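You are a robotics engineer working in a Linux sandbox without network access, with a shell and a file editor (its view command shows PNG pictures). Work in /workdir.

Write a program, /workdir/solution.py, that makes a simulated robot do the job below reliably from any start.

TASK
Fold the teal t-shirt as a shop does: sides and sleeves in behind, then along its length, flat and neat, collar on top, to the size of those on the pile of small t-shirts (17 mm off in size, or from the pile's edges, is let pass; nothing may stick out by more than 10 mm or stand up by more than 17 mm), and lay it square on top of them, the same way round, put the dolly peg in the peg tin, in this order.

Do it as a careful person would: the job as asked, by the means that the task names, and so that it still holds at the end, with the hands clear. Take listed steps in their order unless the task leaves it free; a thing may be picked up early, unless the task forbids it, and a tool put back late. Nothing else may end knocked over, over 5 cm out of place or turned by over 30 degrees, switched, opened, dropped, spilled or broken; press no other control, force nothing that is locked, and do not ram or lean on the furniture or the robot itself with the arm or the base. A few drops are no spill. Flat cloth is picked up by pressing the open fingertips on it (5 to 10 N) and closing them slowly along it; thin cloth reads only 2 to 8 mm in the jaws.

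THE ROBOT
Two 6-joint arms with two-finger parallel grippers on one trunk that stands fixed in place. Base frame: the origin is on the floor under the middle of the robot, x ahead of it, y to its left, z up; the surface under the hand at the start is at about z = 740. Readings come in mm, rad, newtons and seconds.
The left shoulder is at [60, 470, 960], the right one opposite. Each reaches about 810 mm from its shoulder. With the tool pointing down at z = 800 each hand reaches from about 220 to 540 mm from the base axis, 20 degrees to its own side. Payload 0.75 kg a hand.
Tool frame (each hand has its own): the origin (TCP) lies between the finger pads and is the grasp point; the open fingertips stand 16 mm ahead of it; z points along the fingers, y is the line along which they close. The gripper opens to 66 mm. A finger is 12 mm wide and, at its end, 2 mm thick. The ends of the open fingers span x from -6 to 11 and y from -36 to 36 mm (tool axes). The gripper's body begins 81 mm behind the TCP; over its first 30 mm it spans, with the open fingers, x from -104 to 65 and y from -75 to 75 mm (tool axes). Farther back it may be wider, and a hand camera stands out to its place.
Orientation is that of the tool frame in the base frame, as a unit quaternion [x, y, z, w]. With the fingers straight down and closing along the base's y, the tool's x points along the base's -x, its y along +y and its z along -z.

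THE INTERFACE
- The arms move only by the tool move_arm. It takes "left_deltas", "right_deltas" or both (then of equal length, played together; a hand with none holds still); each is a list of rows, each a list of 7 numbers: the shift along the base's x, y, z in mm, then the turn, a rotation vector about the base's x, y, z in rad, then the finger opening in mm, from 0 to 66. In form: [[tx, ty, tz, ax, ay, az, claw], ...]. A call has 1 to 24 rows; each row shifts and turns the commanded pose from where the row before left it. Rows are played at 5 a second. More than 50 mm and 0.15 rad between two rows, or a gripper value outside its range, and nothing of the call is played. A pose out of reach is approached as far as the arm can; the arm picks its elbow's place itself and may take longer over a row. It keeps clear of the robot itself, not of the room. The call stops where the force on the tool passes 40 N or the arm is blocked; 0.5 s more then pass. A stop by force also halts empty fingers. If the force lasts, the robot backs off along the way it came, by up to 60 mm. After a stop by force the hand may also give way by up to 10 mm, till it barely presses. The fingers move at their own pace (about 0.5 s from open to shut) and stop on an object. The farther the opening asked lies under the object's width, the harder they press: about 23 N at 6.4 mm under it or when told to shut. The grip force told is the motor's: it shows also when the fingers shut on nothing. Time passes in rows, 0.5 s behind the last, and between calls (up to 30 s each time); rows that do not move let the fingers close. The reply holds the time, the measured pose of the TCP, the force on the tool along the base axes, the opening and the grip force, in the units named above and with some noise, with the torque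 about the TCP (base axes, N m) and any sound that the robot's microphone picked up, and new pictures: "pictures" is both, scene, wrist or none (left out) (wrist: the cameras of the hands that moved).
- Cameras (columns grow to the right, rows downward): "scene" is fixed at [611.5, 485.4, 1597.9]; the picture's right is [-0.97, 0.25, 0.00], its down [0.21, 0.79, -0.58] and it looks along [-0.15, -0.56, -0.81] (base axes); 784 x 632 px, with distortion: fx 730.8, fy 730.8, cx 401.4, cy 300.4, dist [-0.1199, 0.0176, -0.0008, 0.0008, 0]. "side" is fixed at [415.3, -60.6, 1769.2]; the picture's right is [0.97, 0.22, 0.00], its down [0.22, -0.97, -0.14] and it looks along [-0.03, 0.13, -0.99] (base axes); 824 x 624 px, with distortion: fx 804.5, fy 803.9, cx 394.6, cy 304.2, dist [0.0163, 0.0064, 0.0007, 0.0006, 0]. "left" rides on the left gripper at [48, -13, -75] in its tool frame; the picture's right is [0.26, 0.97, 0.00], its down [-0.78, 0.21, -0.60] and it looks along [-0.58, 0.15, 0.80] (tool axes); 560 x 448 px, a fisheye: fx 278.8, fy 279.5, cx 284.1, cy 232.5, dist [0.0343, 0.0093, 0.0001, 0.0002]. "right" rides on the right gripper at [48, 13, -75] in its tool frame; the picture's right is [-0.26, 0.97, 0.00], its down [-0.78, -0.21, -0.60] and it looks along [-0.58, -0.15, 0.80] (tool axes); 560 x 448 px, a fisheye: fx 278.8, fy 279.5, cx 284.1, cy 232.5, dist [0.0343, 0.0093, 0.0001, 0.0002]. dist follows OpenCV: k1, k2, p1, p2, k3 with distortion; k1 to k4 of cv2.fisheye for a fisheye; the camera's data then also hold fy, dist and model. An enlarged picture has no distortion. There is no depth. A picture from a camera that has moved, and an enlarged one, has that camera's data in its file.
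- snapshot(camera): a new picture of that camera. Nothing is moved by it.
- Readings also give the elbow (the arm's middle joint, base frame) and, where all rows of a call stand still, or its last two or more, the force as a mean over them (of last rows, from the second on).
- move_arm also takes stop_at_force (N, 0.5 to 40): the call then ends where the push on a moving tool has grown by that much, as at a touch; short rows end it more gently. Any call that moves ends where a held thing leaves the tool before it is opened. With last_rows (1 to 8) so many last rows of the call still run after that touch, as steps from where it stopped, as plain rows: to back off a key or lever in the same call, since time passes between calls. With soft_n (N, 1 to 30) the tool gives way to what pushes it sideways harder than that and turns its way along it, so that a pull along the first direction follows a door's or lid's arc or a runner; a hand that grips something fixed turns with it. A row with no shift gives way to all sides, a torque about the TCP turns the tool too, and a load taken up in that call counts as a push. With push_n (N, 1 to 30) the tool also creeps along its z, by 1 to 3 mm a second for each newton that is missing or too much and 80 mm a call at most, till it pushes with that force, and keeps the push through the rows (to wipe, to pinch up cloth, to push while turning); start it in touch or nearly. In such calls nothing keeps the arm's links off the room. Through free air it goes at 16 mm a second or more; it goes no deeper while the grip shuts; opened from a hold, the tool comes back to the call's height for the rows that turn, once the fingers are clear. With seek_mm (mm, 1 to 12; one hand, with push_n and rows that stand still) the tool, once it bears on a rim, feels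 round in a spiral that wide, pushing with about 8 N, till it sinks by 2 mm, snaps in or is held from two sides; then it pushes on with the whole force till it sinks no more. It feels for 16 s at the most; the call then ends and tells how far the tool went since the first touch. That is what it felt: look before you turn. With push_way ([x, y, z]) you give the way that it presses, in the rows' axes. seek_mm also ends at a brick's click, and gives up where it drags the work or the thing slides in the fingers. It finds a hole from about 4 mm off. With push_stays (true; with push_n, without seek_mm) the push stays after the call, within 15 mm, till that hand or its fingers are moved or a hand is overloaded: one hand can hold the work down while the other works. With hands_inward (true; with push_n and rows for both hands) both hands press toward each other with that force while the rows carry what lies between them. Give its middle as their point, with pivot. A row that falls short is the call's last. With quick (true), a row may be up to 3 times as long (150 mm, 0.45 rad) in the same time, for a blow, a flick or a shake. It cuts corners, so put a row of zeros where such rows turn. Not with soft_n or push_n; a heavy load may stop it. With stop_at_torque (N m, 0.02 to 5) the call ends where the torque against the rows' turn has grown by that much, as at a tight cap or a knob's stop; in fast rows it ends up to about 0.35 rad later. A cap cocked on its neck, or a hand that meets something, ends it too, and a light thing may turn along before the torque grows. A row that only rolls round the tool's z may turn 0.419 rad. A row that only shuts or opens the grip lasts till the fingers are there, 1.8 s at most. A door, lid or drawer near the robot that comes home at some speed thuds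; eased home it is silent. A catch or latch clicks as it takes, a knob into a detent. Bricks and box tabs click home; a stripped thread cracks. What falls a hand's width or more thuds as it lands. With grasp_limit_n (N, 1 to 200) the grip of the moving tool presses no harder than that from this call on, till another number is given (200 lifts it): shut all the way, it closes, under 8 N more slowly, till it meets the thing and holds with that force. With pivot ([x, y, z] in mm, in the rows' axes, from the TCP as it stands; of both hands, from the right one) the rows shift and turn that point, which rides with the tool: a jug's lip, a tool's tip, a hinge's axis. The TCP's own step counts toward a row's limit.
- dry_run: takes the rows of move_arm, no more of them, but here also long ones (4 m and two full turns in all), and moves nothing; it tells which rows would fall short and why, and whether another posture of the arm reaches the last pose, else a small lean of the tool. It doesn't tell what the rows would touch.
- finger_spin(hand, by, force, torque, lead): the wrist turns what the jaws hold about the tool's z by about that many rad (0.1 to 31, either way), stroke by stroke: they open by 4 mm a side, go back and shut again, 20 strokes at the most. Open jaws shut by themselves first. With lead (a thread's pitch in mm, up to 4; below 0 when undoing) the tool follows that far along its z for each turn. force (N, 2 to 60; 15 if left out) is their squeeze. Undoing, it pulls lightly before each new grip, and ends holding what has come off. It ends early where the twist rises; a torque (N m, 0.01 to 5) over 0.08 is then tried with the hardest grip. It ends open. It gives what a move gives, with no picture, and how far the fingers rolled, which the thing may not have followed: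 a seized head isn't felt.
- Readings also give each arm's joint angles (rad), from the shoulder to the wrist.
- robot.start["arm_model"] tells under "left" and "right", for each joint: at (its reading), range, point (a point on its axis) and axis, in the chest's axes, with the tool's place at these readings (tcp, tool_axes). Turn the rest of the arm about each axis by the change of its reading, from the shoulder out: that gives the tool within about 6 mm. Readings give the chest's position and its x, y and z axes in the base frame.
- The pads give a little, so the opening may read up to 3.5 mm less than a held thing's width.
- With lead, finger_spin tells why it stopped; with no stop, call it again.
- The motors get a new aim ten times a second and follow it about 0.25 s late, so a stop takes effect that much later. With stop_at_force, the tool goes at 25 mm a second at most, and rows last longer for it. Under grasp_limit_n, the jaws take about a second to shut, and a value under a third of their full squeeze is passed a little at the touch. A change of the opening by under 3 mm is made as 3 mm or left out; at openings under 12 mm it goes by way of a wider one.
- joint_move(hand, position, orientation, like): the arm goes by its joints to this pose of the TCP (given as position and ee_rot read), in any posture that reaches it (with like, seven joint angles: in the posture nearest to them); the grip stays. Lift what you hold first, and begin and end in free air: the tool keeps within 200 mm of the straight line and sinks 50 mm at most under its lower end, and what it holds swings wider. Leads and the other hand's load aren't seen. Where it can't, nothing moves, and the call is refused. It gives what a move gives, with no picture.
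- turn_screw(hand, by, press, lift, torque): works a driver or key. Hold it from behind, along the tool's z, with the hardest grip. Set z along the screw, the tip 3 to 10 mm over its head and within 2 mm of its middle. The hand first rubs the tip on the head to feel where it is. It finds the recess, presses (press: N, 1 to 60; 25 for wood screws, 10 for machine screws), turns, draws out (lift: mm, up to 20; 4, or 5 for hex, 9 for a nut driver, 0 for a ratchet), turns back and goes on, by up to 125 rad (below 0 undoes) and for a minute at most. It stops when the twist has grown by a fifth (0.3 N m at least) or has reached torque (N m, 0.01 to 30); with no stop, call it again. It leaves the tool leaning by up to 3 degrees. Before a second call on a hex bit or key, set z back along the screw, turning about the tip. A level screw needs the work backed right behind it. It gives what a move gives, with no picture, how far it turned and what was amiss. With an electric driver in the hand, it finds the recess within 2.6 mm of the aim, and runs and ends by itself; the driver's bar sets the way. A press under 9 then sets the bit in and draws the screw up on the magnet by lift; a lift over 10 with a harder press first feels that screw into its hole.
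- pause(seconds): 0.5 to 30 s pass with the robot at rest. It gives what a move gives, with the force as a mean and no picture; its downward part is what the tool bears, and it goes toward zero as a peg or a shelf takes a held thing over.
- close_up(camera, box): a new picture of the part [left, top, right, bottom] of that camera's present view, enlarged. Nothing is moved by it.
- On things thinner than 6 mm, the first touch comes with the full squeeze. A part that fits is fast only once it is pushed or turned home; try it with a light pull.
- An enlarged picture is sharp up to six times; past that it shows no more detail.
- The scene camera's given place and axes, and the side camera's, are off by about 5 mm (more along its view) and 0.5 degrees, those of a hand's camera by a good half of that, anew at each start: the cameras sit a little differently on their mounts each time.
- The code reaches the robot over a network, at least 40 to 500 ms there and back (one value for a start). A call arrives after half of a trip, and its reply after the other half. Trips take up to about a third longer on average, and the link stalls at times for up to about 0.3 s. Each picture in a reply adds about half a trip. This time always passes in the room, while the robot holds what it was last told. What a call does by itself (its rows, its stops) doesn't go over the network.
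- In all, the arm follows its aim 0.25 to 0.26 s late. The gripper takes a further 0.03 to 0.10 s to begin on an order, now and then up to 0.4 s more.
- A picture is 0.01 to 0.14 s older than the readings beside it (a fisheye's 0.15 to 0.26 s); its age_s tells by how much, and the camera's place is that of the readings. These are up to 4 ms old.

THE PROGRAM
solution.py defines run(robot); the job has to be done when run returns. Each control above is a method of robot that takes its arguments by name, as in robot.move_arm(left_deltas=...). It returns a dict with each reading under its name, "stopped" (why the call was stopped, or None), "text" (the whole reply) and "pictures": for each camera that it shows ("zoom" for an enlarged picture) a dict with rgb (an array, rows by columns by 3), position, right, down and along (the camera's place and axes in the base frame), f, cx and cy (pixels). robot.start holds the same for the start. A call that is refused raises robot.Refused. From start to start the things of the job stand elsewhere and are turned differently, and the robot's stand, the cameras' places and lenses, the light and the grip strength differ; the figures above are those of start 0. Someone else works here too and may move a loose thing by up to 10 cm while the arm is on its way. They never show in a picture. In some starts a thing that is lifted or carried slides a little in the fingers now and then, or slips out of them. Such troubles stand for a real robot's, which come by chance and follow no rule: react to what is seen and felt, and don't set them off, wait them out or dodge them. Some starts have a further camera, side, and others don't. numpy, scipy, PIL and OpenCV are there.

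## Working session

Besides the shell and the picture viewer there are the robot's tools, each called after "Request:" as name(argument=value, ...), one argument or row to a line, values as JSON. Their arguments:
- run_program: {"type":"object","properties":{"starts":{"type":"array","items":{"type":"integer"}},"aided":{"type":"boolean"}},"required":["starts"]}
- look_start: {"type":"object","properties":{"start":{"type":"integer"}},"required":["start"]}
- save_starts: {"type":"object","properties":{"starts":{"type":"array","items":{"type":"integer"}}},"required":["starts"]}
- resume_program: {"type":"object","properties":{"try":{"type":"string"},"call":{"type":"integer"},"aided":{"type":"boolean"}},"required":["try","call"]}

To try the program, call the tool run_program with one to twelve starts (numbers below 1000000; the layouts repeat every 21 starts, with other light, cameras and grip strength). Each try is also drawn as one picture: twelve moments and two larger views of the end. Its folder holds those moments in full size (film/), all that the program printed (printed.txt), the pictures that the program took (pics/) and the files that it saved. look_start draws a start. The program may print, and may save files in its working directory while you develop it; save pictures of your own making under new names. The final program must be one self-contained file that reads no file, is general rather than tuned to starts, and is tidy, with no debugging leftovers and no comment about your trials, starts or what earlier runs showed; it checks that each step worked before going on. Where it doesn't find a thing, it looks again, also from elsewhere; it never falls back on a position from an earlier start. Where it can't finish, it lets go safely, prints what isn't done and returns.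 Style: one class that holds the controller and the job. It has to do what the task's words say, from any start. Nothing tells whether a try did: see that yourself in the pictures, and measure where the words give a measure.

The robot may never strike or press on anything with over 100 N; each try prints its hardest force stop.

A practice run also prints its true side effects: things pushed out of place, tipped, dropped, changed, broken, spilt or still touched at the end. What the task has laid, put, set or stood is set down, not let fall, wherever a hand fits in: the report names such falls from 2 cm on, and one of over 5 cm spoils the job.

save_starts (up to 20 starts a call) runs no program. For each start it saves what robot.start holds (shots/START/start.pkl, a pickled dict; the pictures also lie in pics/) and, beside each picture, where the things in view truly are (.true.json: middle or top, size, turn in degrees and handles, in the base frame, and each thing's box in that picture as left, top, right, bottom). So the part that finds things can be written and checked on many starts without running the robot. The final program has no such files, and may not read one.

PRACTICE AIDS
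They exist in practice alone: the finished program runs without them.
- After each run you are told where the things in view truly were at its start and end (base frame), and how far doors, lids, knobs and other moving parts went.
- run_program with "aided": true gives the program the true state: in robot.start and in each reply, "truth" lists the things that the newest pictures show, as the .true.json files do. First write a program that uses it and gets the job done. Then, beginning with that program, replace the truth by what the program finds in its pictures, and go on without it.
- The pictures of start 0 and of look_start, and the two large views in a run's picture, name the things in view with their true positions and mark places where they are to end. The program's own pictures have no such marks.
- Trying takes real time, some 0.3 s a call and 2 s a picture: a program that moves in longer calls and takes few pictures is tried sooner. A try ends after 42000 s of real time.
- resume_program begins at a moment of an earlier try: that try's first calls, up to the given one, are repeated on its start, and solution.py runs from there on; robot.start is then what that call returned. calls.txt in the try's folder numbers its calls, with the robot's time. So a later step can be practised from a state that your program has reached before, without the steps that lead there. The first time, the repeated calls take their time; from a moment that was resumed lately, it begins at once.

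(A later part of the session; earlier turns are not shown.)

View /workdir/view/a.png

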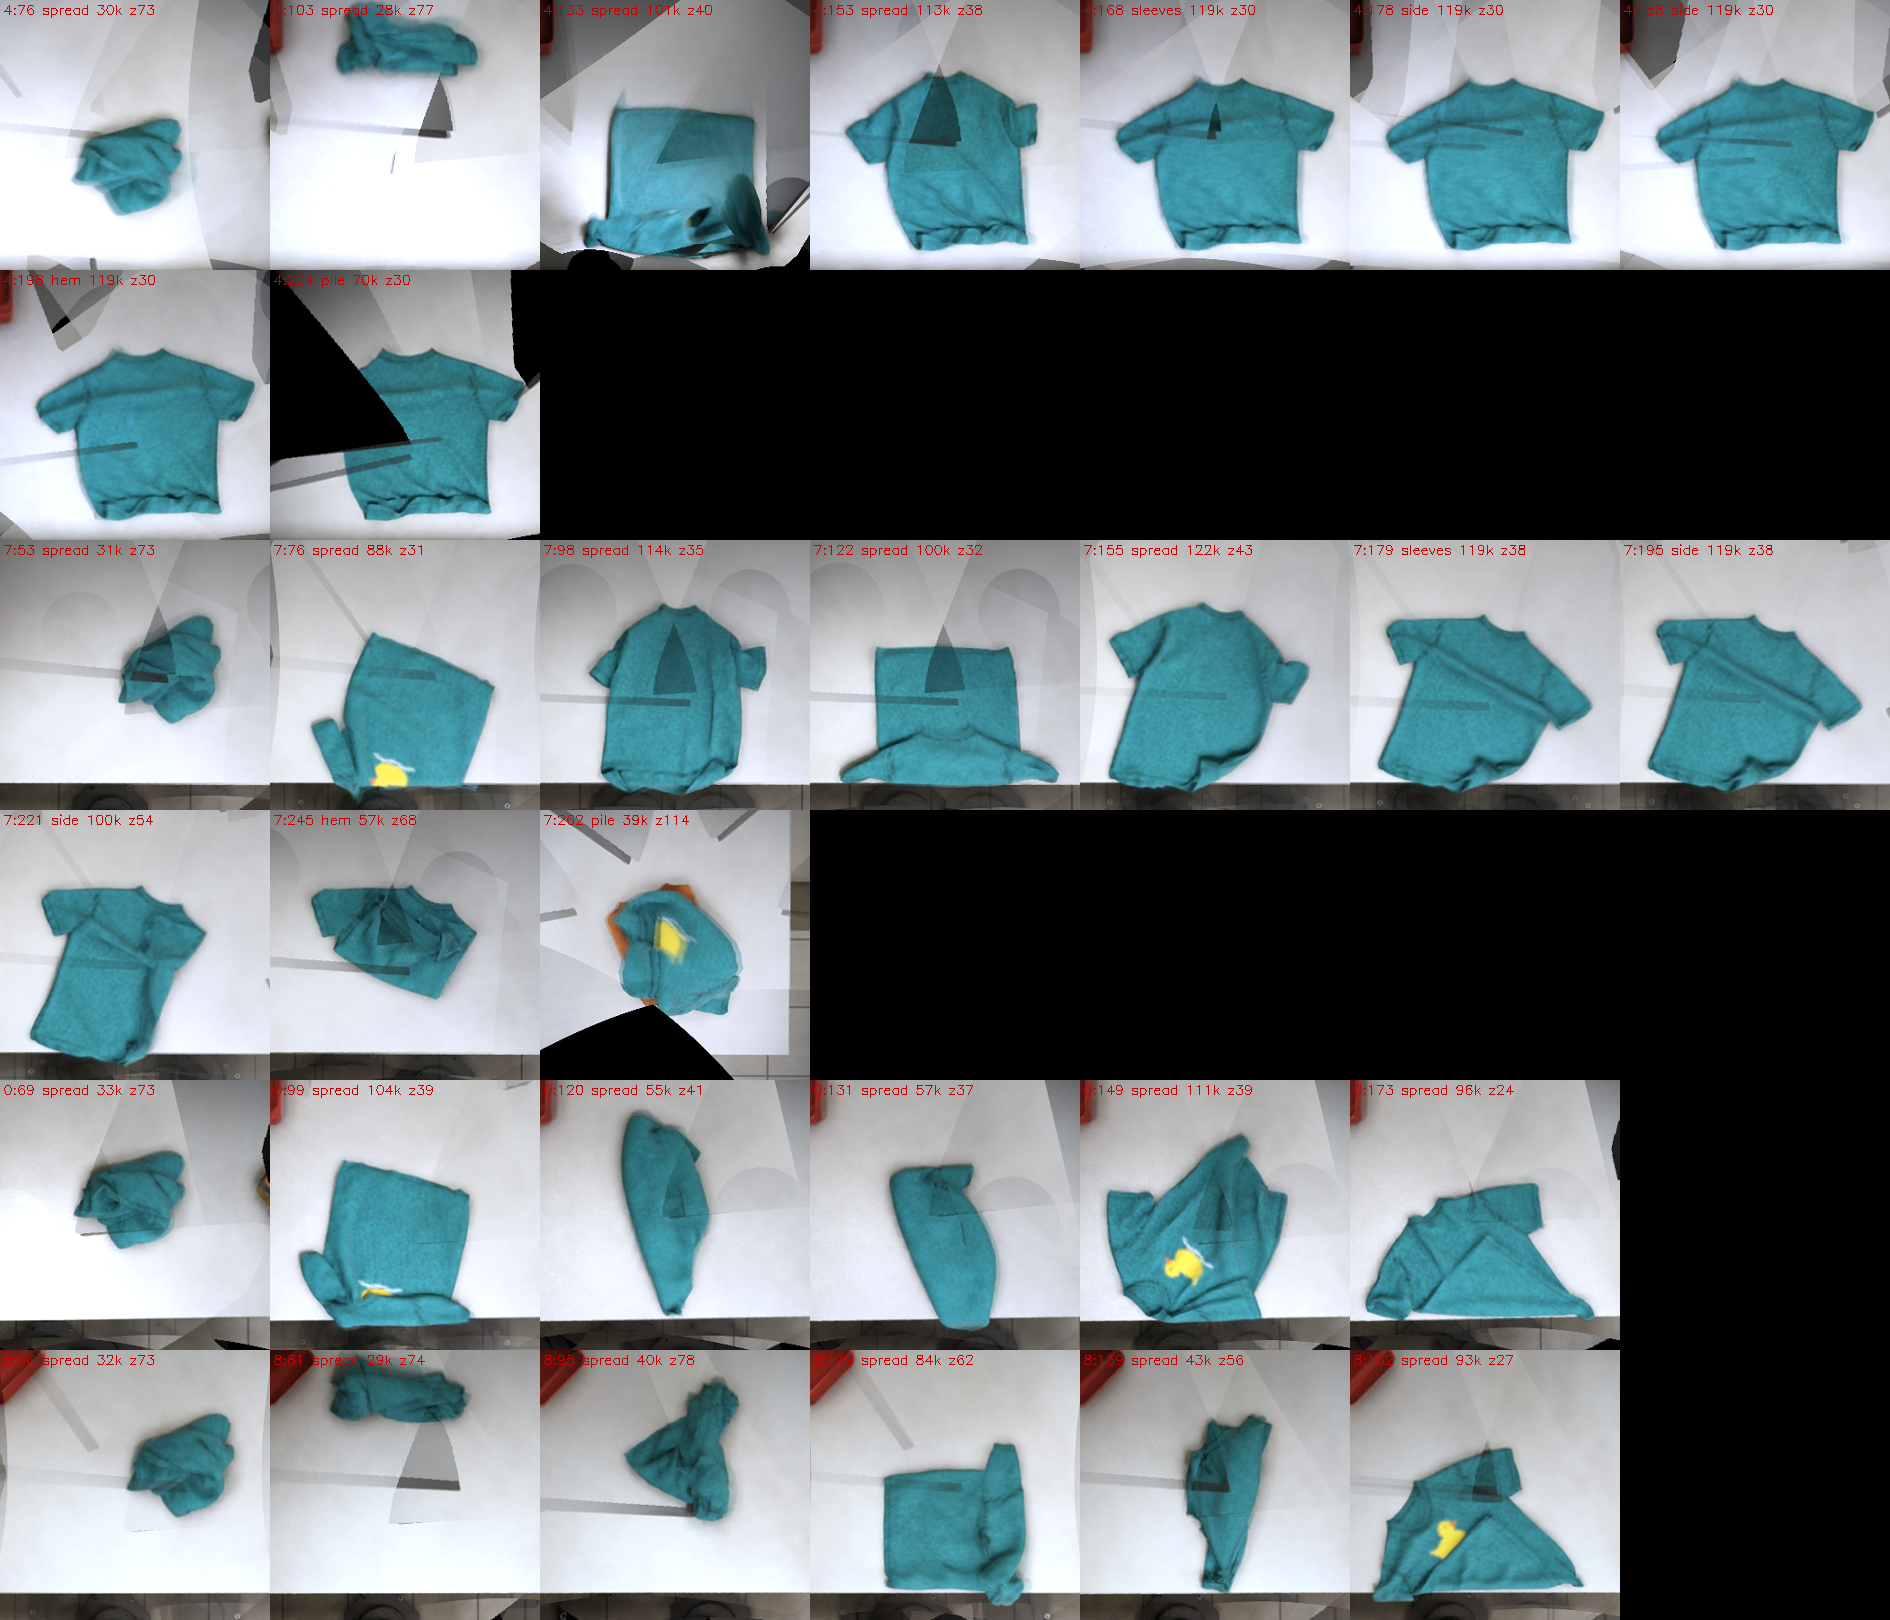

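View /workdir/view/b.png

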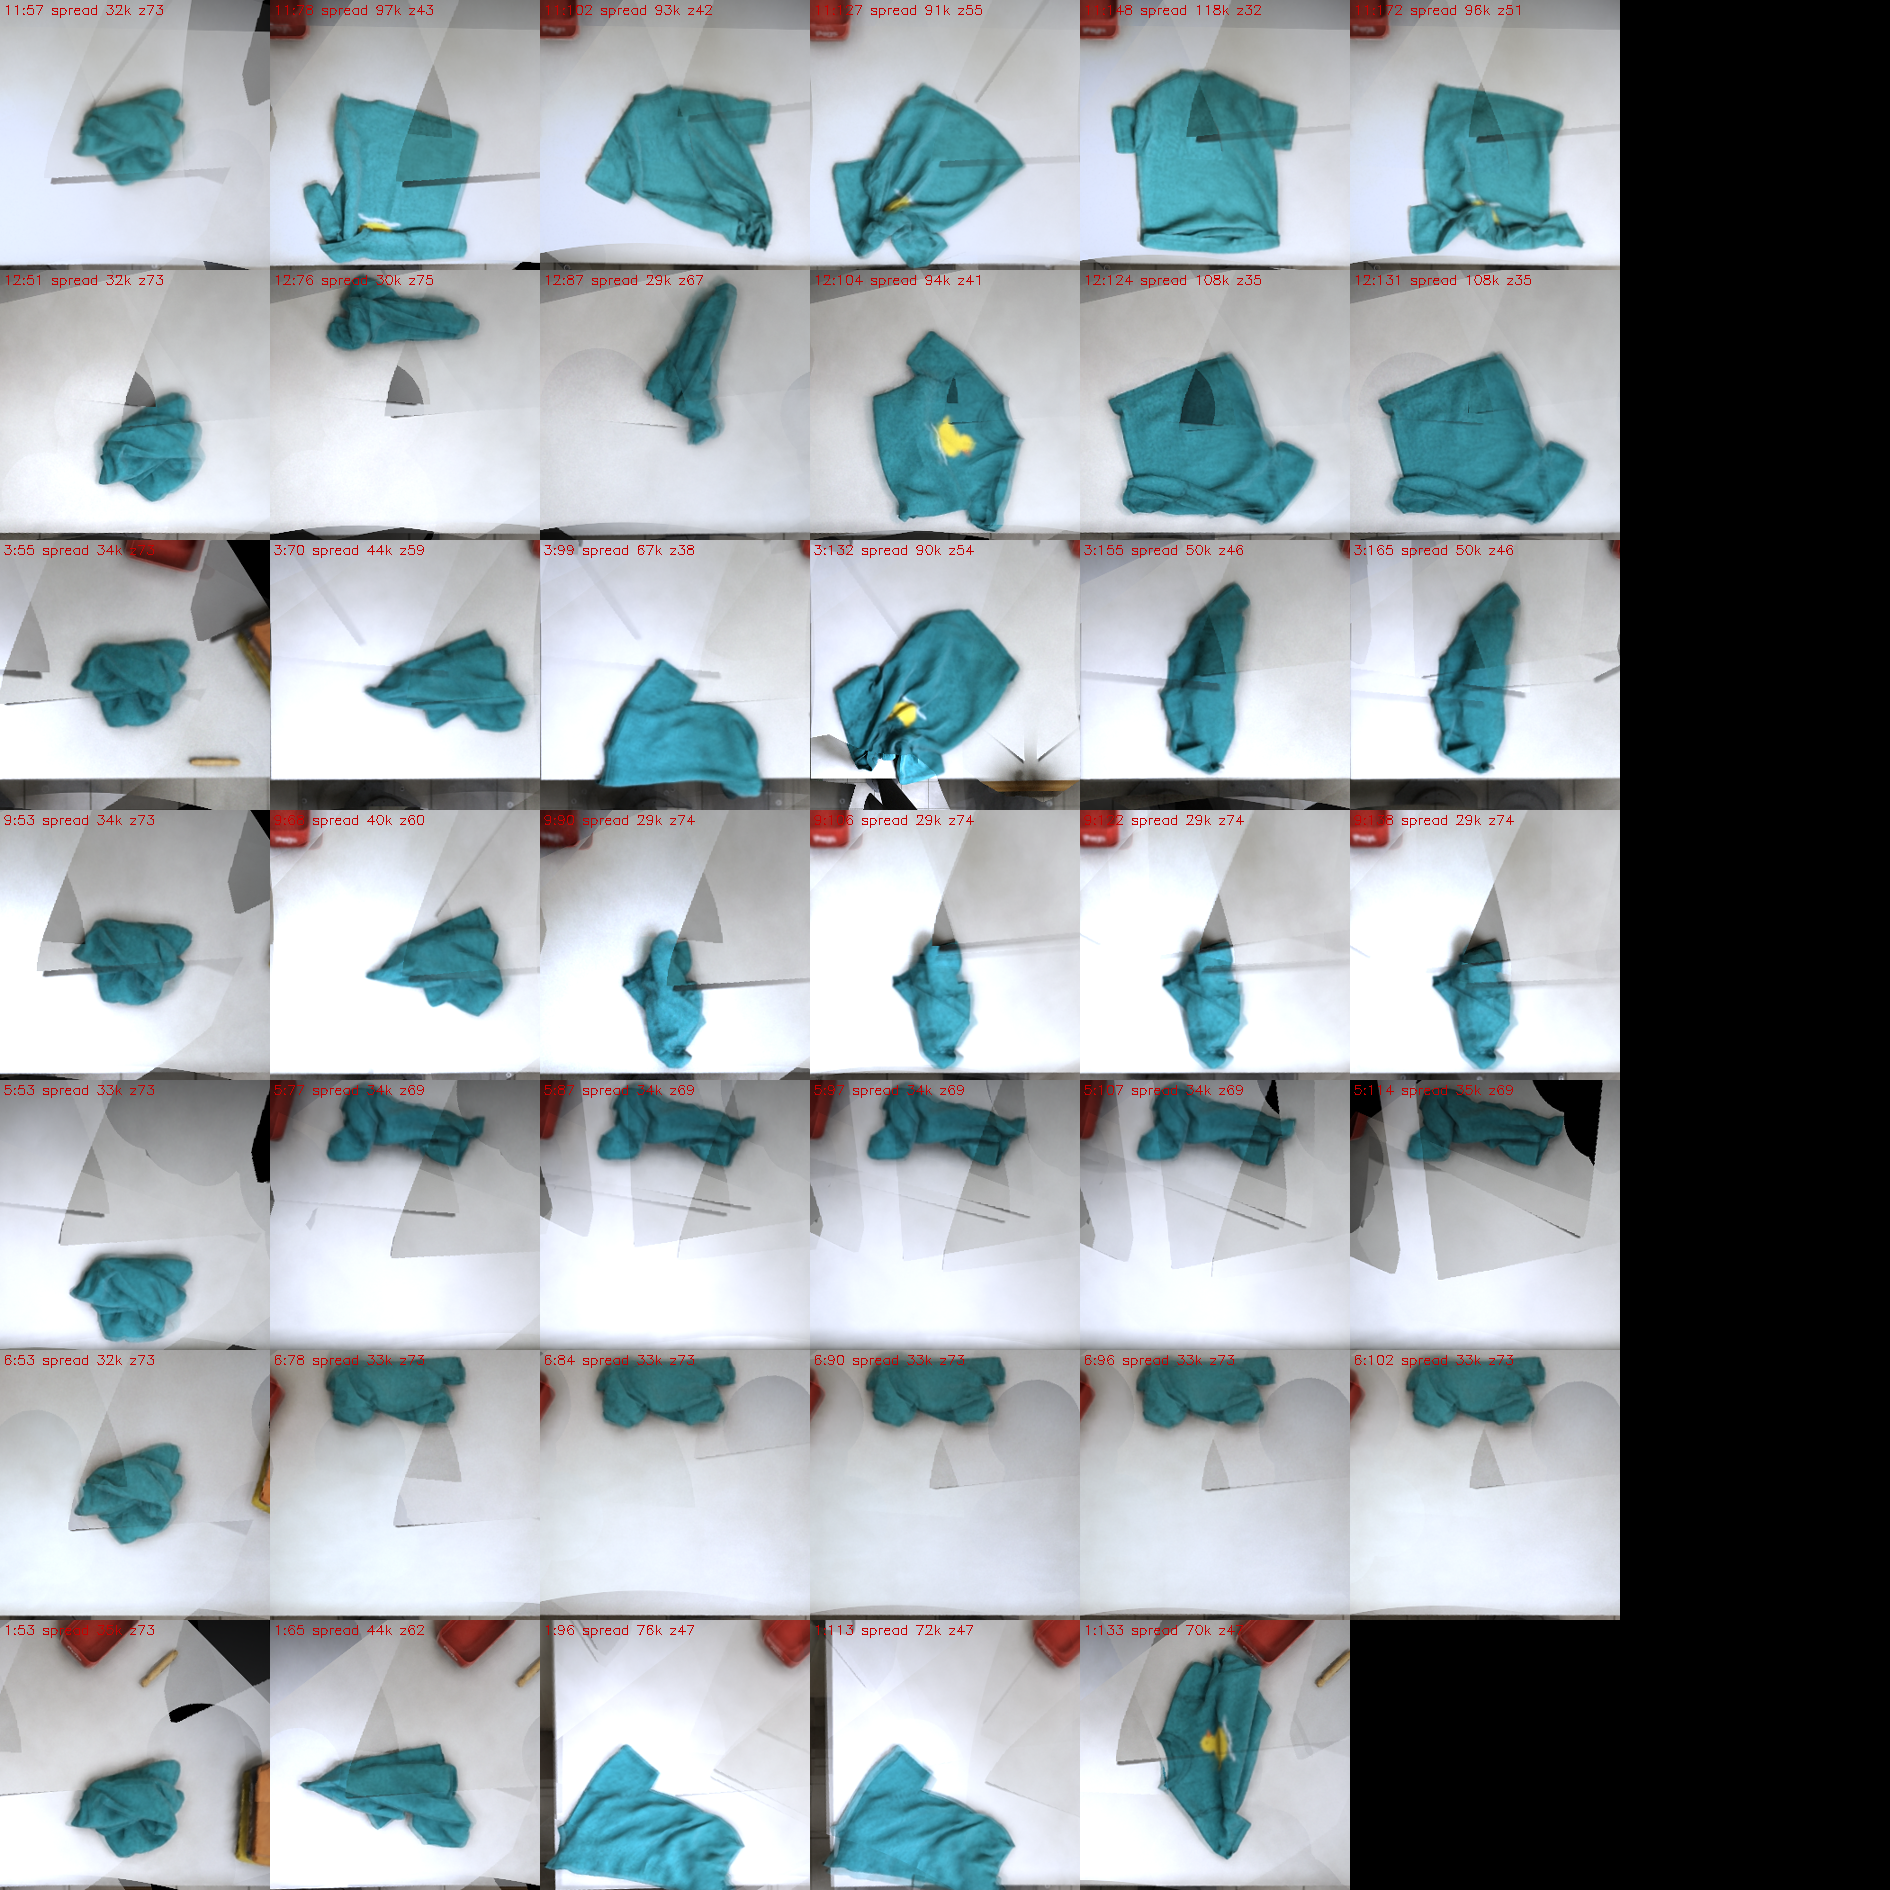

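```bash
cd /workdir/runs; sed -n '/== *spread n=76/,$p' 013_start4/out.txt | cut -c1-220 | grep -v '^fit' | head -150
```

```text
==  spread n=76 area=30280 hid=0.00 duck=0 [[458.0, -172.0, 741.0], [425.0, -114.0, 741.0], [403.0, -78.0, 745.0], [504.0, -240.0, 741.0]] [442.0, -51.0, 741.0] 0.24 813.0
#77 pinch/travel t=144.6 real=3 l:[ 403.   51. 1000.] t0.3 e=[-22. 117. 214.] Fz=2 g=35.7 r:[ 452. -220.  997.] t0.1 e=[-68.  27. 211.] Fz=4 g=35.9
#78 pinch/travel t=148.9 real=9 l:[421. -65. 785.] t0.3 e=[-4.  1. -1.] Fz=3 g=35.7 r:[ 518. -251.  785.] t0.1 e=[-2. -3. -1.] Fz=3 g=35.9
#81 lay/pinch t=151.2 real=28 l:[417. -56. 750.] t0.3 e=[-2. -2.  8.] Fz=15 g=55.7 r:[ 522. -257.  742.] t0.1 e=[-1. -1.  0.] Fz=3 g=56.0
#82 lay/pinch t=152.1 real=15 r:[ 521. -257.  738.] t0.1 e=[-2. -1.  1.] Fz=7 g=55.9
#83 lay/pinch t=153.0 real=12 r:[ 522. -257.  738.] t0.1 e=[-2. -1.  4.] Fz=11 g=55.3
#84 lay/pinch t=154.9 real=43 l:[413. -59. 750.] t0.3 e=[-6. -5.  8.] Fz=13 g=3.4 r:[ 524. -256.  737.] t0.1 e=[ 0. -1.  3.] Fz=9 g=3.2
#85 lay/lead t=159.2 real=98 l:[ 605.  114. 1193.] t1.1 e=[-0.  1.  6.] Fz=-8 g=3.4 r:[ 604. -110. 1174.] t1.4 e=[-1.  3. -3.] Fz=5 g=3.2
#86 lay/lead t=160.3 real=26 l:[ 606.  123. 1186.] t1.2 e=[ 1. -1. -1.] Fz=-8 g=3.4 r:[ 605. -122. 1177.] t1.3 e=[ 0.  2. -0.] Fz=-5 g=3.2
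#87 lay/lead t=161.4 real=26 l:[ 605.  131. 1189.] t1.1 e=[-0. -4.  2.] Fz=-6 g=3.4 r:[ 605. -132. 1174.] t1.3 e=[ 0.  3. -3.] Fz=7 g=3.2
#88 lay/lead t=162.7 real=29 l:[ 604.  140. 1185.] t1.1 e=[-1. -6. -2.] Fz=-6 g=3.4 r:[ 603. -139. 1175.] t1.3 e=[-2.  7. -3.] Fz=-6 g=3.2
#89 lay/lead t=163.6 real=21 l:[ 602.  146. 1183.] t1.1 e=[ -3. -11.  -4.] Fz=8 g=3.4 r:[ 601. -147. 1178.] t1.2 e=[-4. 10.  0.] Fz=-9 g=3.2
#90 lay/lead t=164.7 real=26 l:[ 597.  152. 1189.] t1.0 e=[ -8. -16.   2.] Fz=-8 g=3.6 r:[ 600. -151. 1171.] t1.2 e=[-5. 17. -6.] Fz=8 g=3.2
#91 lay/lead t=167.0 real=50 l:[ 747.  140. 1184.] t1.7 e=[ -8. -21.  -3.] Fz=-1 g=3.8 r:[ 747. -143. 1177.] t1.6 e=[-8. 18. -0.] Fz=0 g=3.2
#93 lay/lead t=168.8 real=31 l:[ 728.  132. 1104.] t0.3 e=[453. -29. 351.] Fz=-1 g=3.4 r:[ 721. -141. 1157.] t0.1 e=[446.  20. 413.] Fz=-3 g=3.2
    !! ['stopped in row 4 (left hand): the force on the tool passed its limit at 40 N (the readings are from after the stop); the commanded pose is now the measured one']
#94 put_down/lead t=172.0 real=75 l:[716. 131. 768.] t0.9 e=[-1. -6.  1.] Fz=6 g=3.6 r:[ 715. -141.  755.] t0.8 e=[ 4.  6. -3.] Fz=6 g=3.2
#95 put_down/release t=175.1 real=79 l:[720. 139. 816.] t0.9 e=[ 2.  2. -1.] Fz=-6 g=25.5 r:[ 716. -154.  797.] t0.8 e=[  6.  -7. -10.] Fz=-6 g=26.2
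#96 look_from/travel t=179.6 real=10 l:[ 344.   90. 1061.] t0.0 e=[-26.  50. -99.] Fz=2 g=65.5 r:[ 375. -265. 1153.] t0.0 e=[ 5. -5. -7.] Fz=-7 g=65.9
#101 look_from/travel t=182.4 real=1 l:[ 345.   84. 1095.] t0.1 e=[ -33. -101.  -55.] Fz=-13 g=65.5 r:[ 369. -262. 1163.] t0.1 e=[ -9. -77.  13.] Fz=-8 g=65.9
    !! ['left hand out of reach, approached as far as the arm can: row 2 (row 2: joint 5 at its end (1 is at the shoulder); short by 14.0 mm and 0.035 rad)']
==  spread n=103 area=28260 hid=0.01 duck=0 [[689.0, -157.0, 742.0], [745.0, 76.0, 741.0], [692.0, 137.0, 741.0], [691.0, -145.0, 750.0]] [728.0, 82.0, 776.0] 0.22 817.0
#104 pinch/travel t=187.9 real=8 l:[686. 128. 802.] t0.8 e=[-6.  8. 13.] Fz=3 g=35.5 r:[ 686. -140.  781.] t0.8 e=[-2. -2.  2.] Fz=4 g=35.9
#107 lay/pinch t=190.2 real=27 l:[696. 129. 760.] t0.8 e=[ 3. -1. 15.] Fz=12 g=55.5 r:[ 686. -147.  746.] t0.8 e=[ 3.  3. 11.] Fz=10 g=56.0
#108 lay/pinch t=195.9 real=106 l:[697. 128. 759.] t0.8 e=[ 4. -3. 14.] Fz=8 g=4.6 r:[ 687. -146.  746.] t0.8 e=[ 5.  4. 10.] Fz=7 g=7.2
#109 lay/lead t=199.2 real=71 l:[ 602.  137. 1186.] t0.9 e=[-3.  0. -2.] Fz=-10 g=4.4 r:[ 606. -134. 1183.] t0.9 e=[1. 3. 2.] Fz=-6 g=7.0
#110 lay/lead t=200.1 real=22 l:[ 603.  149. 1186.] t0.9 e=[-2.  1. -2.] Fz=10 g=4.4 r:[ 606. -146. 1182.] t0.9 e=[1. 2. 1.] Fz=-12 g=7.0
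#111 lay/lead t=201.1 real=21 l:[ 602.  157. 1185.] t0.9 e=[-3. -2. -3.] Fz=9 g=4.4 r:[ 605. -153. 1179.] t0.9 e=[ 0.  6. -1.] Fz=11 g=7.2
#112 lay/lead t=202.0 real=19 l:[ 599.  163. 1186.] t0.9 e=[-6. -7. -2.] Fz=-12 g=4.4 r:[ 602. -159. 1180.] t0.9 e=[-3. 11. -0.] Fz=11 g=7.2
#113 lay/lead t=202.9 real=20 l:[ 596.  169. 1180.] t0.8 e=[ -9. -12.  -8.] Fz=10 g=4.6 r:[ 601. -166. 1179.] t0.9 e=[-4. 15. -1.] Fz=10 g=7.2
#114 lay/lead t=203.8 real=23 l:[ 595.  173. 1182.] t0.8 e=[-10. -19.  -6.] Fz=10 g=4.6 r:[ 598. -171. 1180.] t0.8 e=[-7. 21.  0.] Fz=-14 g=7.4
#115 lay/lead t=206.2 real=49 l:[ 757.  170. 1184.] t1.7 e=[ -8. -15.  -4.] Fz=2 g=4.6 r:[ 760. -166. 1181.] t1.6 e=[-5. 19.  1.] Fz=2 g=7.2
#117 lay/lead t=211.7 real=130 l:[293. 179. 774.] t0.8 e=[18. -6. 20.] Fz=3 g=4.2 r:[ 279. -176.  756.] t0.5 e=[4. 9. 9.] Fz=1 g=7.4
    !! ["left hand out of reach, approached as far as the arm can: row 22 (row 22: the arm would meet the robot's body; short by 26.0 mm and 0.017 rad)"]
#118 put_down/lead t=212.7 real=26 l:[292. 179. 767.] t0.7 e=[-1.  1. -1.] Fz=-5 g=4.2 r:[ 275. -177.  754.] t0.5 e=[-3. -1. -6.] Fz=-2 g=7.4
    !! ["right hand out of reach, approached as far as the arm can: row 1 (row 1: the arm would meet the robot's body; short by 7.0 mm and 0.017 rad)"]
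#119 put_down/release t=214.1 real=29 l:[295. 187. 767.] t0.7 e=[  3.   8. -50.] Fz=-7 g=26.0 r:[ 274. -182.  752.] t0.5 e=[ -1.  -5. -52.] Fz=0 g=26.4
    !! ["right hand out of reach, approached as far as the arm can: row 1 (row 1: the arm would meet the robot's body; short by 3.0 mm and 0.035 rad)"]
#120 look_from/travel t=215.1 real=16 l:[295. 185. 803.] t0.0 e=[ -75.   34. -357.] Fz=-6 g=26.0 r:[ 274. -185.  751.] t0.0 e=[ -96.  -37. -409.] Fz=-2 g=26.4
    !! ["right hand out of reach, approached as far as the arm can: row 1 (row 1: the arm would meet the robot's body; short by 41.0 mm and 0.017 rad)"]
#125 look_from/travel t=218.2 real=30 l:[295. 188. 828.] t0.1 e=[ -83.    3. -322.] Fz=-6 g=65.9 r:[ 274. -185.  751.] t0.1 e=[-104.   -0. -399.] Fz=-3 g=65.9
    !! ["right hand out of reach, approached as far as the arm can: row 1 (row 1: the arm would meet the robot's body; short by 43.0 mm and 0.035 rad)"]
#128 look_from/travel t=220.4 real=24 l:[298. 184. 847.] t0.4 e=[-162.  -31. -313.] Fz=-4 g=65.9 r:[ 274. -185.  751.] t0.4 e=[-186.   30. -409.] Fz=-4 g=65.9
    !! ["right hand out of reach, approached as far as the arm can: row 1 (row 1: the arm would meet the robot's body; short by 44.0 mm and 0.035 rad)"]
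#131 look_from/travel t=222.8 real=29 l:[301. 179. 861.] t0.2 e=[ -99. -377. -349.] Fz=-6 g=65.9 r:[ 274. -185.  751.] t0.2 e=[-126.  371. -459.] Fz=-4 g=65.9
    !! ["right hand out of reach, approached as far as the arm can: row 1 (row 1: the arm would meet the robot's body; short by 45.0 mm and 0.035 rad)"]
==  spread n=133 area=101464 hid=0.08 duck=160 [[528.0, -170.0, 742.0], [564.0, 128.0, 753.0], [294.0, 185.0, 751.0], [289.0, -191.0, 750.0]] [285.0, -16.0, 748.0] 0.7 780.0
#134 pinch/travel t=229.0 real=40 l:[558. 115. 797.] t0.1 e=[ 3. -1.  7.] Fz=3 g=35.9 r:[ 534. -161.  783.] t0.1 e=[-1. -3.  1.] Fz=4 g=35.9
#137 lay/pinch t=231.4 real=7 l:[561. 117. 749.] t0.1 e=[ 0. -1.  3.] Fz=7 g=35.9 r:[ 534. -162.  740.] t0.1 e=[-0. -1.  1.] Fz=7 g=35.9
#138 lay/pinch t=232.3 real=12 l:[562. 117. 748.] t0.1 e=[ 1. -1.  6.] Fz=9 g=36.1 r:[ 535. -161.  739.] t0.1 e=[0. 0. 5.] Fz=10 g=35.9
#139 lay/pinch t=234.1 real=28 l:[562. 115. 749.] t0.1 e=[ 1. -3.  6.] Fz=9 g=3.0 r:[ 536. -158.  739.] t0.1 e=[1. 3. 5.] Fz=9 g=4.0
#140 lay/lead t=237.6 real=98 l:[ 605.  136. 1201.] t1.0 e=[-0. -1. 13.] Fz=-5 g=3.0 r:[ 606. -136. 1178.] t0.9 e=[ 1.  1. -1.] Fz=-5 g=3.8
#141 lay/lead t=238.8 real=25 l:[ 605.  143. 1188.] t0.9 e=[-0. -5.  0.] Fz=-5 g=3.0 r:[ 605. -144. 1176.] t0.9 e=[-0.  4. -3.] Fz=-12 g=3.8
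#142 lay/lead t=239.9 real=23 l:[ 604.  151. 1187.] t0.9 e=[-1. -8. -1.] Fz=9 g=3.0 r:[ 603. -152. 1173.] t0.9 e=[-2.  7. -7.] Fz=10 g=3.8
#143 lay/lead t=241.1 real=14 l:[ 601.  157. 1189.] t0.9 e=[ -4. -13.   1.] Fz=-11 g=3.0 r:[ 600. -158. 1175.] t0.9 e=[-5. 12. -4.] Fz=10 g=3.8
#144 lay/lead t=242.2 real=13 l:[ 599.  162. 1187.] t0.9 e=[ -6. -19.  -1.] Fz=10 g=2.9 r:[ 598. -163. 1175.] t0.9 e=[-7. 18. -4.] Fz=11 g=4.0
#145 lay/lead t=244.6 real=23 l:[ 751.  157. 1189.] t1.6 e=[ -4. -17.   1.] Fz=2 g=2.9 r:[ 751. -159. 1177.] t1.5 e=[-4. 15. -2.] Fz=-4 g=3.8
#147 lay/lead t=249.9 real=59 l:[276. 161. 761.] t0.1 e=[  1. -13.   7.] Fz=4 g=2.7 r:[ 278. -162.  752.] t0.1 e=[ 3. 13.  6.] Fz=4 g=4.0
#148 lay/release t=251.9 real=36 l:[274. 156. 762.] t0.1 e=[ 29. -18. -42.] Fz=-0 g=25.6 r:[ 276. -157.  752.] t0.1 e=[ 31.  17. -43.] Fz=0 g=25.8
    !! ["left hand out of reach, approached as far as the arm can: row 1 (row 1: the arm can't take that pose from this posture; short by 0.0 mm and 0.052 rad)", "right hand out of reach, approached as far as the arm can
#149 look_from/travel t=255.1 real=25 l:[ 359.  167. 1101.] t0.0 e=[-11.  28. -59.] Fz=-9 g=65.5 r:[ 366. -182. 1145.] t0.0 e=[ -4. -20. -15.] Fz=-13 g=65.9
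==  spread n=153 area=113392 hid=0.00 duck=0 [[278.0, -181.0, 744.0], [288.0, 56.0, 761.0], [521.0, 214.0, 746.0], [571.0, -196.0, 741.0]] [634.0, -2.0, 743.0] 0.77 778.0
frame [267.7 -47.1   0.1]
#154 pinch/travel t=260.9 real=3 l:[520. 205. 820.] t0.1 e=[ 1.  2. 30.] Fz=3 g=35.5 r:[ 566. -196.  779.] t0.1 e=[-2. -6. -2.] Fz=2 g=35.9
#157 pull_sleeves/pinch t=263.2 real=7 l:[517. 212. 758.] t0.1 e=[-2.  2. 12.] Fz=4 g=35.5 r:[ 568. -196.  741.] t0.1 e=[ 0. -2.  3.] Fz=8 g=35.7
#158 pull_sleeves/pinch t=264.1 real=7 l:[517. 212. 753.] t0.1 e=[-2.  2. 12.] Fz=4 g=35.5
#159 pull_sleeves/pinch t=265.0 real=7 l:[518. 212. 748.] t0.1 e=[-2.  2. 12.] Fz=4 g=35.5 r:[ 569. -195.  740.] t0.1 e=[ 1. -2.  6.] Fz=11 g=35.7
#160 pull_sleeves/pinch t=265.9 real=10 l:[519. 211. 747.] t0.1 e=[-0.  1. 16.] Fz=8 g=35.5
#161 pull_sleeves/pinch t=267.1 real=18 l:[521. 209. 748.] t0.1 e=[ 2. -0. 17.] Fz=8 g=2.5 r:[ 569. -194.  740.] t0.1 e=[ 1. -1.  5.] Fz=11 g=3.6
#162 pull_sleeves/lead t=269.1 real=30 l:[493. 207. 769.] t0.1 e=[ 1. -2. 16.] Fz=3 g=2.5 r:[ 548. -241.  744.] t0.1 e=[-1. -1. -2.] Fz=3 g=3.4
#163 pull_sleeves/release t=276.5 real=64 l:[494. 239. 820.] t0.1 e=[ 3. -0. 17.] Fz=-6 g=26.4 r:[ 553. -270.  795.] t0.1 e=[-1. -1. -1.] Fz=-4 g=25.5
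#164 look_from/travel t=279.8 real=3 l:[ 369.  140. 1130.] t0.0 e=[ -1.   6. -30.] Fz=-8 g=65.9 r:[ 370. -165. 1157.] t0.0 e=[ 0.  1. -3.] Fz=-13 g=65.5
    !! ['left hand out of reach, approached as far as the arm can: row 12 (row 12: joint 5 at its end (1 is at the shoulder); short by 4.0 mm and 0.035 rad)']
==  sleeves n=168 area=119116 hid=0.00 duck=0 [[281.0, -187.0, 745.0], [290.0, 67.0, 761.0], [509.0, 216.0, 747.0], [546.0, -263.0, 752.0]] [617.0, -14.0, 742.0] 0.81 770.0
frame [269.1 -48.2   0.2]
#169 pinch/travel t=282.8 real=1 l:[ 368.  141. 1123.] t0.1 e=[-138.  -63.  334.] Fz=10 g=65.9 r:[ 370. -165. 1157.] t0.1 e=[  91. -236.  375.] Fz=-12 g=65.5
    !! ['right hand out of reach, approached as far as the arm can: row 1 (row 1: joint 5 at its end (1 is at the shoulder); short by 7.0 mm and 0.07 rad)']
#170 put_down/release t=284.5 real=1 l:[ 355.  154. 1148.] t-0.0 e=[-13.  14. -26.] Fz=-12 g=26.0
    !! ['left hand out of reach, approached as far as the arm can: row 5 (row 5: joint 5 at its end (1 is at the shoulder); short by 3.0 mm and 0.035 rad)']
#171 look_from/travel t=285.9 real=1 l:[ 358.  153. 1143.] t0.0 e=[-12.  32. -17.] Fz=4 g=26.0 r:[ 369. -164. 1155.] t0.0 e=[-1. 15. -5.] Fz=-0 g=35.5
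    !! ['right hand out of reach, approached as far as the arm can: row 1 (row 1: joint 5 at its end (1 is at the shoulder); short by 4.0 mm and 0.035 rad)']
#176 look_from/travel t=289.1 real=1 l:[ 358.  153. 1146.] t0.1 e=[-20. -32.  -4.] Fz=-16 g=65.9 r:[ 370. -164. 1149.] t0.1 e=[-8. 21. -1.] Fz=-3 g=65.5
    !! ['right hand out of reach, approached as far as the arm can: row 1 (row 1: joint 5 at its end (1 is at the shoulder); short by 4.0 mm and 0.035 rad)']
==  side n=178 area=118776 hid=0.00 duck=0 [[281.0, -187.0, 745.0], [290.0, 67.0, 761.0], [509.0, 216.0, 747.0], [546.0, -263.0, 752.0]] [617.0, -14.0, 742.0] 0.81 770.0
#179 pinch/travel t=291.9 real=1 l:[ 359.  153. 1134.] t0.6 e=[ 77. 333. 344.] Fz=-8 g=65.9 r:[ 371. -164. 1146.] t0.1 e=[-178.   85.  364.] Fz=5 g=65.5
    !! ['right hand out of reach, approached as far as the arm can: row 1 (row 1: joint 5 at its end (1 is at the shoulder); short by 4.0 mm and 0.035 rad)']
#180 put_down/release t=293.6 real=1 l:[ 353.  158. 1155.] t-0.0 e=[ -7.   5. -29.] Fz=-13 g=26.0
    !! ['left hand out of reach, approached as far as the arm can: row 5 (row 5: joint 5 at its end (1 is at the shoulder); short by 19.0 mm and 0.157 rad)']
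#181 look_from/travel t=295.1 real=1 l:[ 353.  158. 1154.] t0.0 e=[-17.  37.  -6.] Fz=9 g=26.0 r:[ 372. -163. 1142.] t0.0 e=[  2.  16. -18.] Fz=-6 g=35.5
    !! ['right hand out of reach, approached as far as the arm can: row 1 (row 1: joint 5 at its end (1 is at the shoulder); short by 4.0 mm and 0.052 rad)']
#186 look_from/travel t=298.3 real=1 l:[ 354.  157. 1151.] t0.1 e=[-24. -28.   1.] Fz=12 g=65.9 r:[ 373. -164. 1140.] t0.1 e=[ -5.  21. -10.] Fz=5 g=65.5
    !! ['right hand out of reach, approached as far as the arm can: row 1 (row 1: joint 5 at its end (1 is at the shoulder); short by 4.0 mm and 0.035 rad)']
==  side n=188 area=118852 hid=0.00 duck=0 [[281.0, -187.0, 745.0], [290.0, 67.0, 761.0], [509.0, 216.0, 747.0], [546.0, -263.0, 752.0]] [617.0, -14.0, 742.0] 0.81 770.0
frame [269.9 -49.7   0.2]
#189 pinch/travel t=301.0 real=1 l:[ 354.  158. 1152.] t0.1 e=[ 70.  94. 362.] Fz=-5 g=65.9 r:[ 373. -164. 1135.] t0.1 e=[ 88.   8. 353.] Fz=4 g=65.5
    !! ['right hand out of reach, approached as far as the arm can: row 1 (row 1: joint 5 at its end (1 is at the shoulder); short by 4.0 mm and 0.035 rad)']
#190 put_down/release t=302.9 real=1 l:[ 341.  170. 1173.] t0.0 e=[-13.  12. -29.] Fz=-14 g=26.0
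    !! ['left hand out of reach, approached as far as the arm can: row 6 (row 6: joint 5 at its end (1 is at the shoulder); short by 9.0 mm and 0.087 rad)']
#191 look_from/travel t=303.9 real=1 l:[ 342.  170. 1166.] t0.0 e=[  42. -300.   86.] Fz=11 g=26.0 r:[ 375. -164. 1128.] t0.1 e=[-53. 411.  -6.] Fz=8 g=35.5
    !! ['right hand out of reach, approached as far as the arm can: row 1 (row 1: joint 5 at its end (1 is at the shoulder); short by 4.0 mm and 0.035 rad)']
pile [ 458.1 -572.9    3.8]
#194 look_from/travel t=306.0 real=1 l:[ 340.  172. 1173.] t0.0 e=[-30.  51.  13.] Fz=12 g=65.9 r:[ 375. -163. 1126.] t0.0 e=[  5.  16. -34.] Fz=3 g=65.5
    !! ['right hand out of reach, approached as far as the arm can: row 1 (row 1: joint 5 at its end (1 is at the shoulder); short by 4.0 mm and 0.035 rad)']
==  hem n=198 area=118832 hid=0.00 duck=0 [[281.0, -187.0, 745.0], [290.0, 67.0, 761.0], [509.0, 216.0, 747.0], [546.0, -263.0, 752.0]] [617.0, -14.0, 742.0] 0.81 770.0
#199 pinch/travel t=309.3 real=1 l:[ 336.  174. 1179.] t0.0 e=[  36. -296.   99.] Fz=12 g=65.9 r:[ 376. -163. 1119.] t0.1 e=[ 101. -113.  337.] Fz=-4 g=65.5
    !! ['right hand out of reach, approached as far as the arm can: row 1 (row 1: joint 5 at its end (1 is at the shoulder); short by 4.0 mm and 0.035 rad)']
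#200 put_down/release t=311.1 real=1 l:[ 328.  185. 1204.] t0.1 e=[ -8.  11. -25.] Fz=-14 g=26.0
    !! ['left hand out of reach, approached as far as the arm can: row 5 (row 5: joint 5 at its end (1 is at the shoulder); short by 17.0 mm and 0.14 rad)']
#201 look_from/travel t=312.5 real=1 l:[ 330.  182. 1199.] t0.0 e=[  30. -288.  119.] Fz=14 g=26.0 r:[ 377. -164. 1116.] t0.1 e=[-53. 402.  -3.] Fz=6 g=35.5
    !! ['right hand out of reach, approached as far as the arm can: row 1 (row 1: joint 5 at its end (1 is at the shoulder); short by 4.0 mm and 0.035 rad)']
#203 look_from/travel t=314.3 real=1 l:[ 327.  184. 1204.] t0.0 e=[  27. -286.  124.] Fz=7 g=65.9 r:[ 377. -164. 1112.] t0.1 e=[-55. 425.  -6.] Fz=6 g=65.5
    !! ['right hand out of reach, approached as far as the arm can: row 1 (row 1: joint 5 at its end (1 is at the shoulder); short by 3.0 mm and 0.035 rad)']
==  pile n=204 area=69692 hid=0.24 duck=0 [[281.0, -187.0, 745.0], [290.0, 67.0, 761.0], [509.0, 216.0, 747.0], [546.0, -263.0, 752.0]] [617.0, -14.0, 742.0] 0.81 770.0
#205 look_from/travel t=318.3 real=3 l:[669. 346. 977.] t0.5 e=[-2.  4.  5.] Fz=-2 g=65.9 r:[ 301. -469. 1071.] t0.0 e=[ 1.  1. -9.] Fz=4 g=65.5
#207 look_from/travel t=320.0 real=1 l:[672. 346. 975.] t0.5 e=[2. 4. 3.] Fz=-4 g=65.9
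#209 carry/travel t=322.5 real=2 l:[766. 370. 817.] t0.7 e=[-3. -0. -2.] Fz=3 g=35.9
#210 bring/carry t=324.4 real=2 l:[768. 370. 774.] t0.7 e=[-1. -0. -0.] Fz=4 g=2.5
#211 bring/carry t=328.8 real=6 l:[377. 204. 883.] t0.7 e=[-2.  0. -0.] Fz=-4 g=2.5
#212 carry/let_go t=331.5 real=7 l:[376. 203. 775.] t0.7 e=[-4. -1.  1.] Fz=5 g=2.5
#213 carry/let_go t=334.1 real=9 l:[377. 202. 839.] t0.7 e=[-3. -1.  1.] Fz=-6 g=15.6
#214 look_from/travel t=337.4 real=2 l:[386. 176. 995.] t0.1 e=[-2. -1.  1.] Fz=-4 g=65.9
#216 look_from/travel t=339.1 real=1 l:[379. 171. 992.] t0.1 e=[-3. -2. -2.] Fz=1 g=65.9
#219 look_from/travel t=342.3 real=2 l:[529. 363. 855.] t0.1 e=[-4.  1. -1.] Fz=1 g=65.9
#221 carry/travel t=344.4 real=1 l:[542. 361. 794.] t0.0 e=[-2.  1.  1.] Fz=3 g=35.9
#222 bring/carry t=346.6 real=2 l:[543. 360. 749.] t0.0 e=[-1.  0.  1.] Fz=4 g=13.7
#223 bring/carry t=349.5 real=3 l:[399. 157. 819.] t0.0 e=[ 1. -1.  2.] Fz=0 g=13.7
#224 carry/let_go t=351.6 real=5 l:[398. 156. 755.] t0.0 e=[-0. -1.  2.] Fz=5 g=13.7
#225 carry/let_go t=353.8 real=9 l:[398. 156. 820.] t0.0 e=[-0. -1.  2.] Fz=-6 g=26.8
#226 look_from/travel t=357.1 real=3 l:[383. 173. 996.] t0.1 e=[ 2. -0.  2.] Fz=-5 g=65.7
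#229 job/travel t=360.6 real=2 l:[ 301.  469. 1081.] t0.0 e=[ 1. -1.  1.] Fz=-5 g=65.7
```

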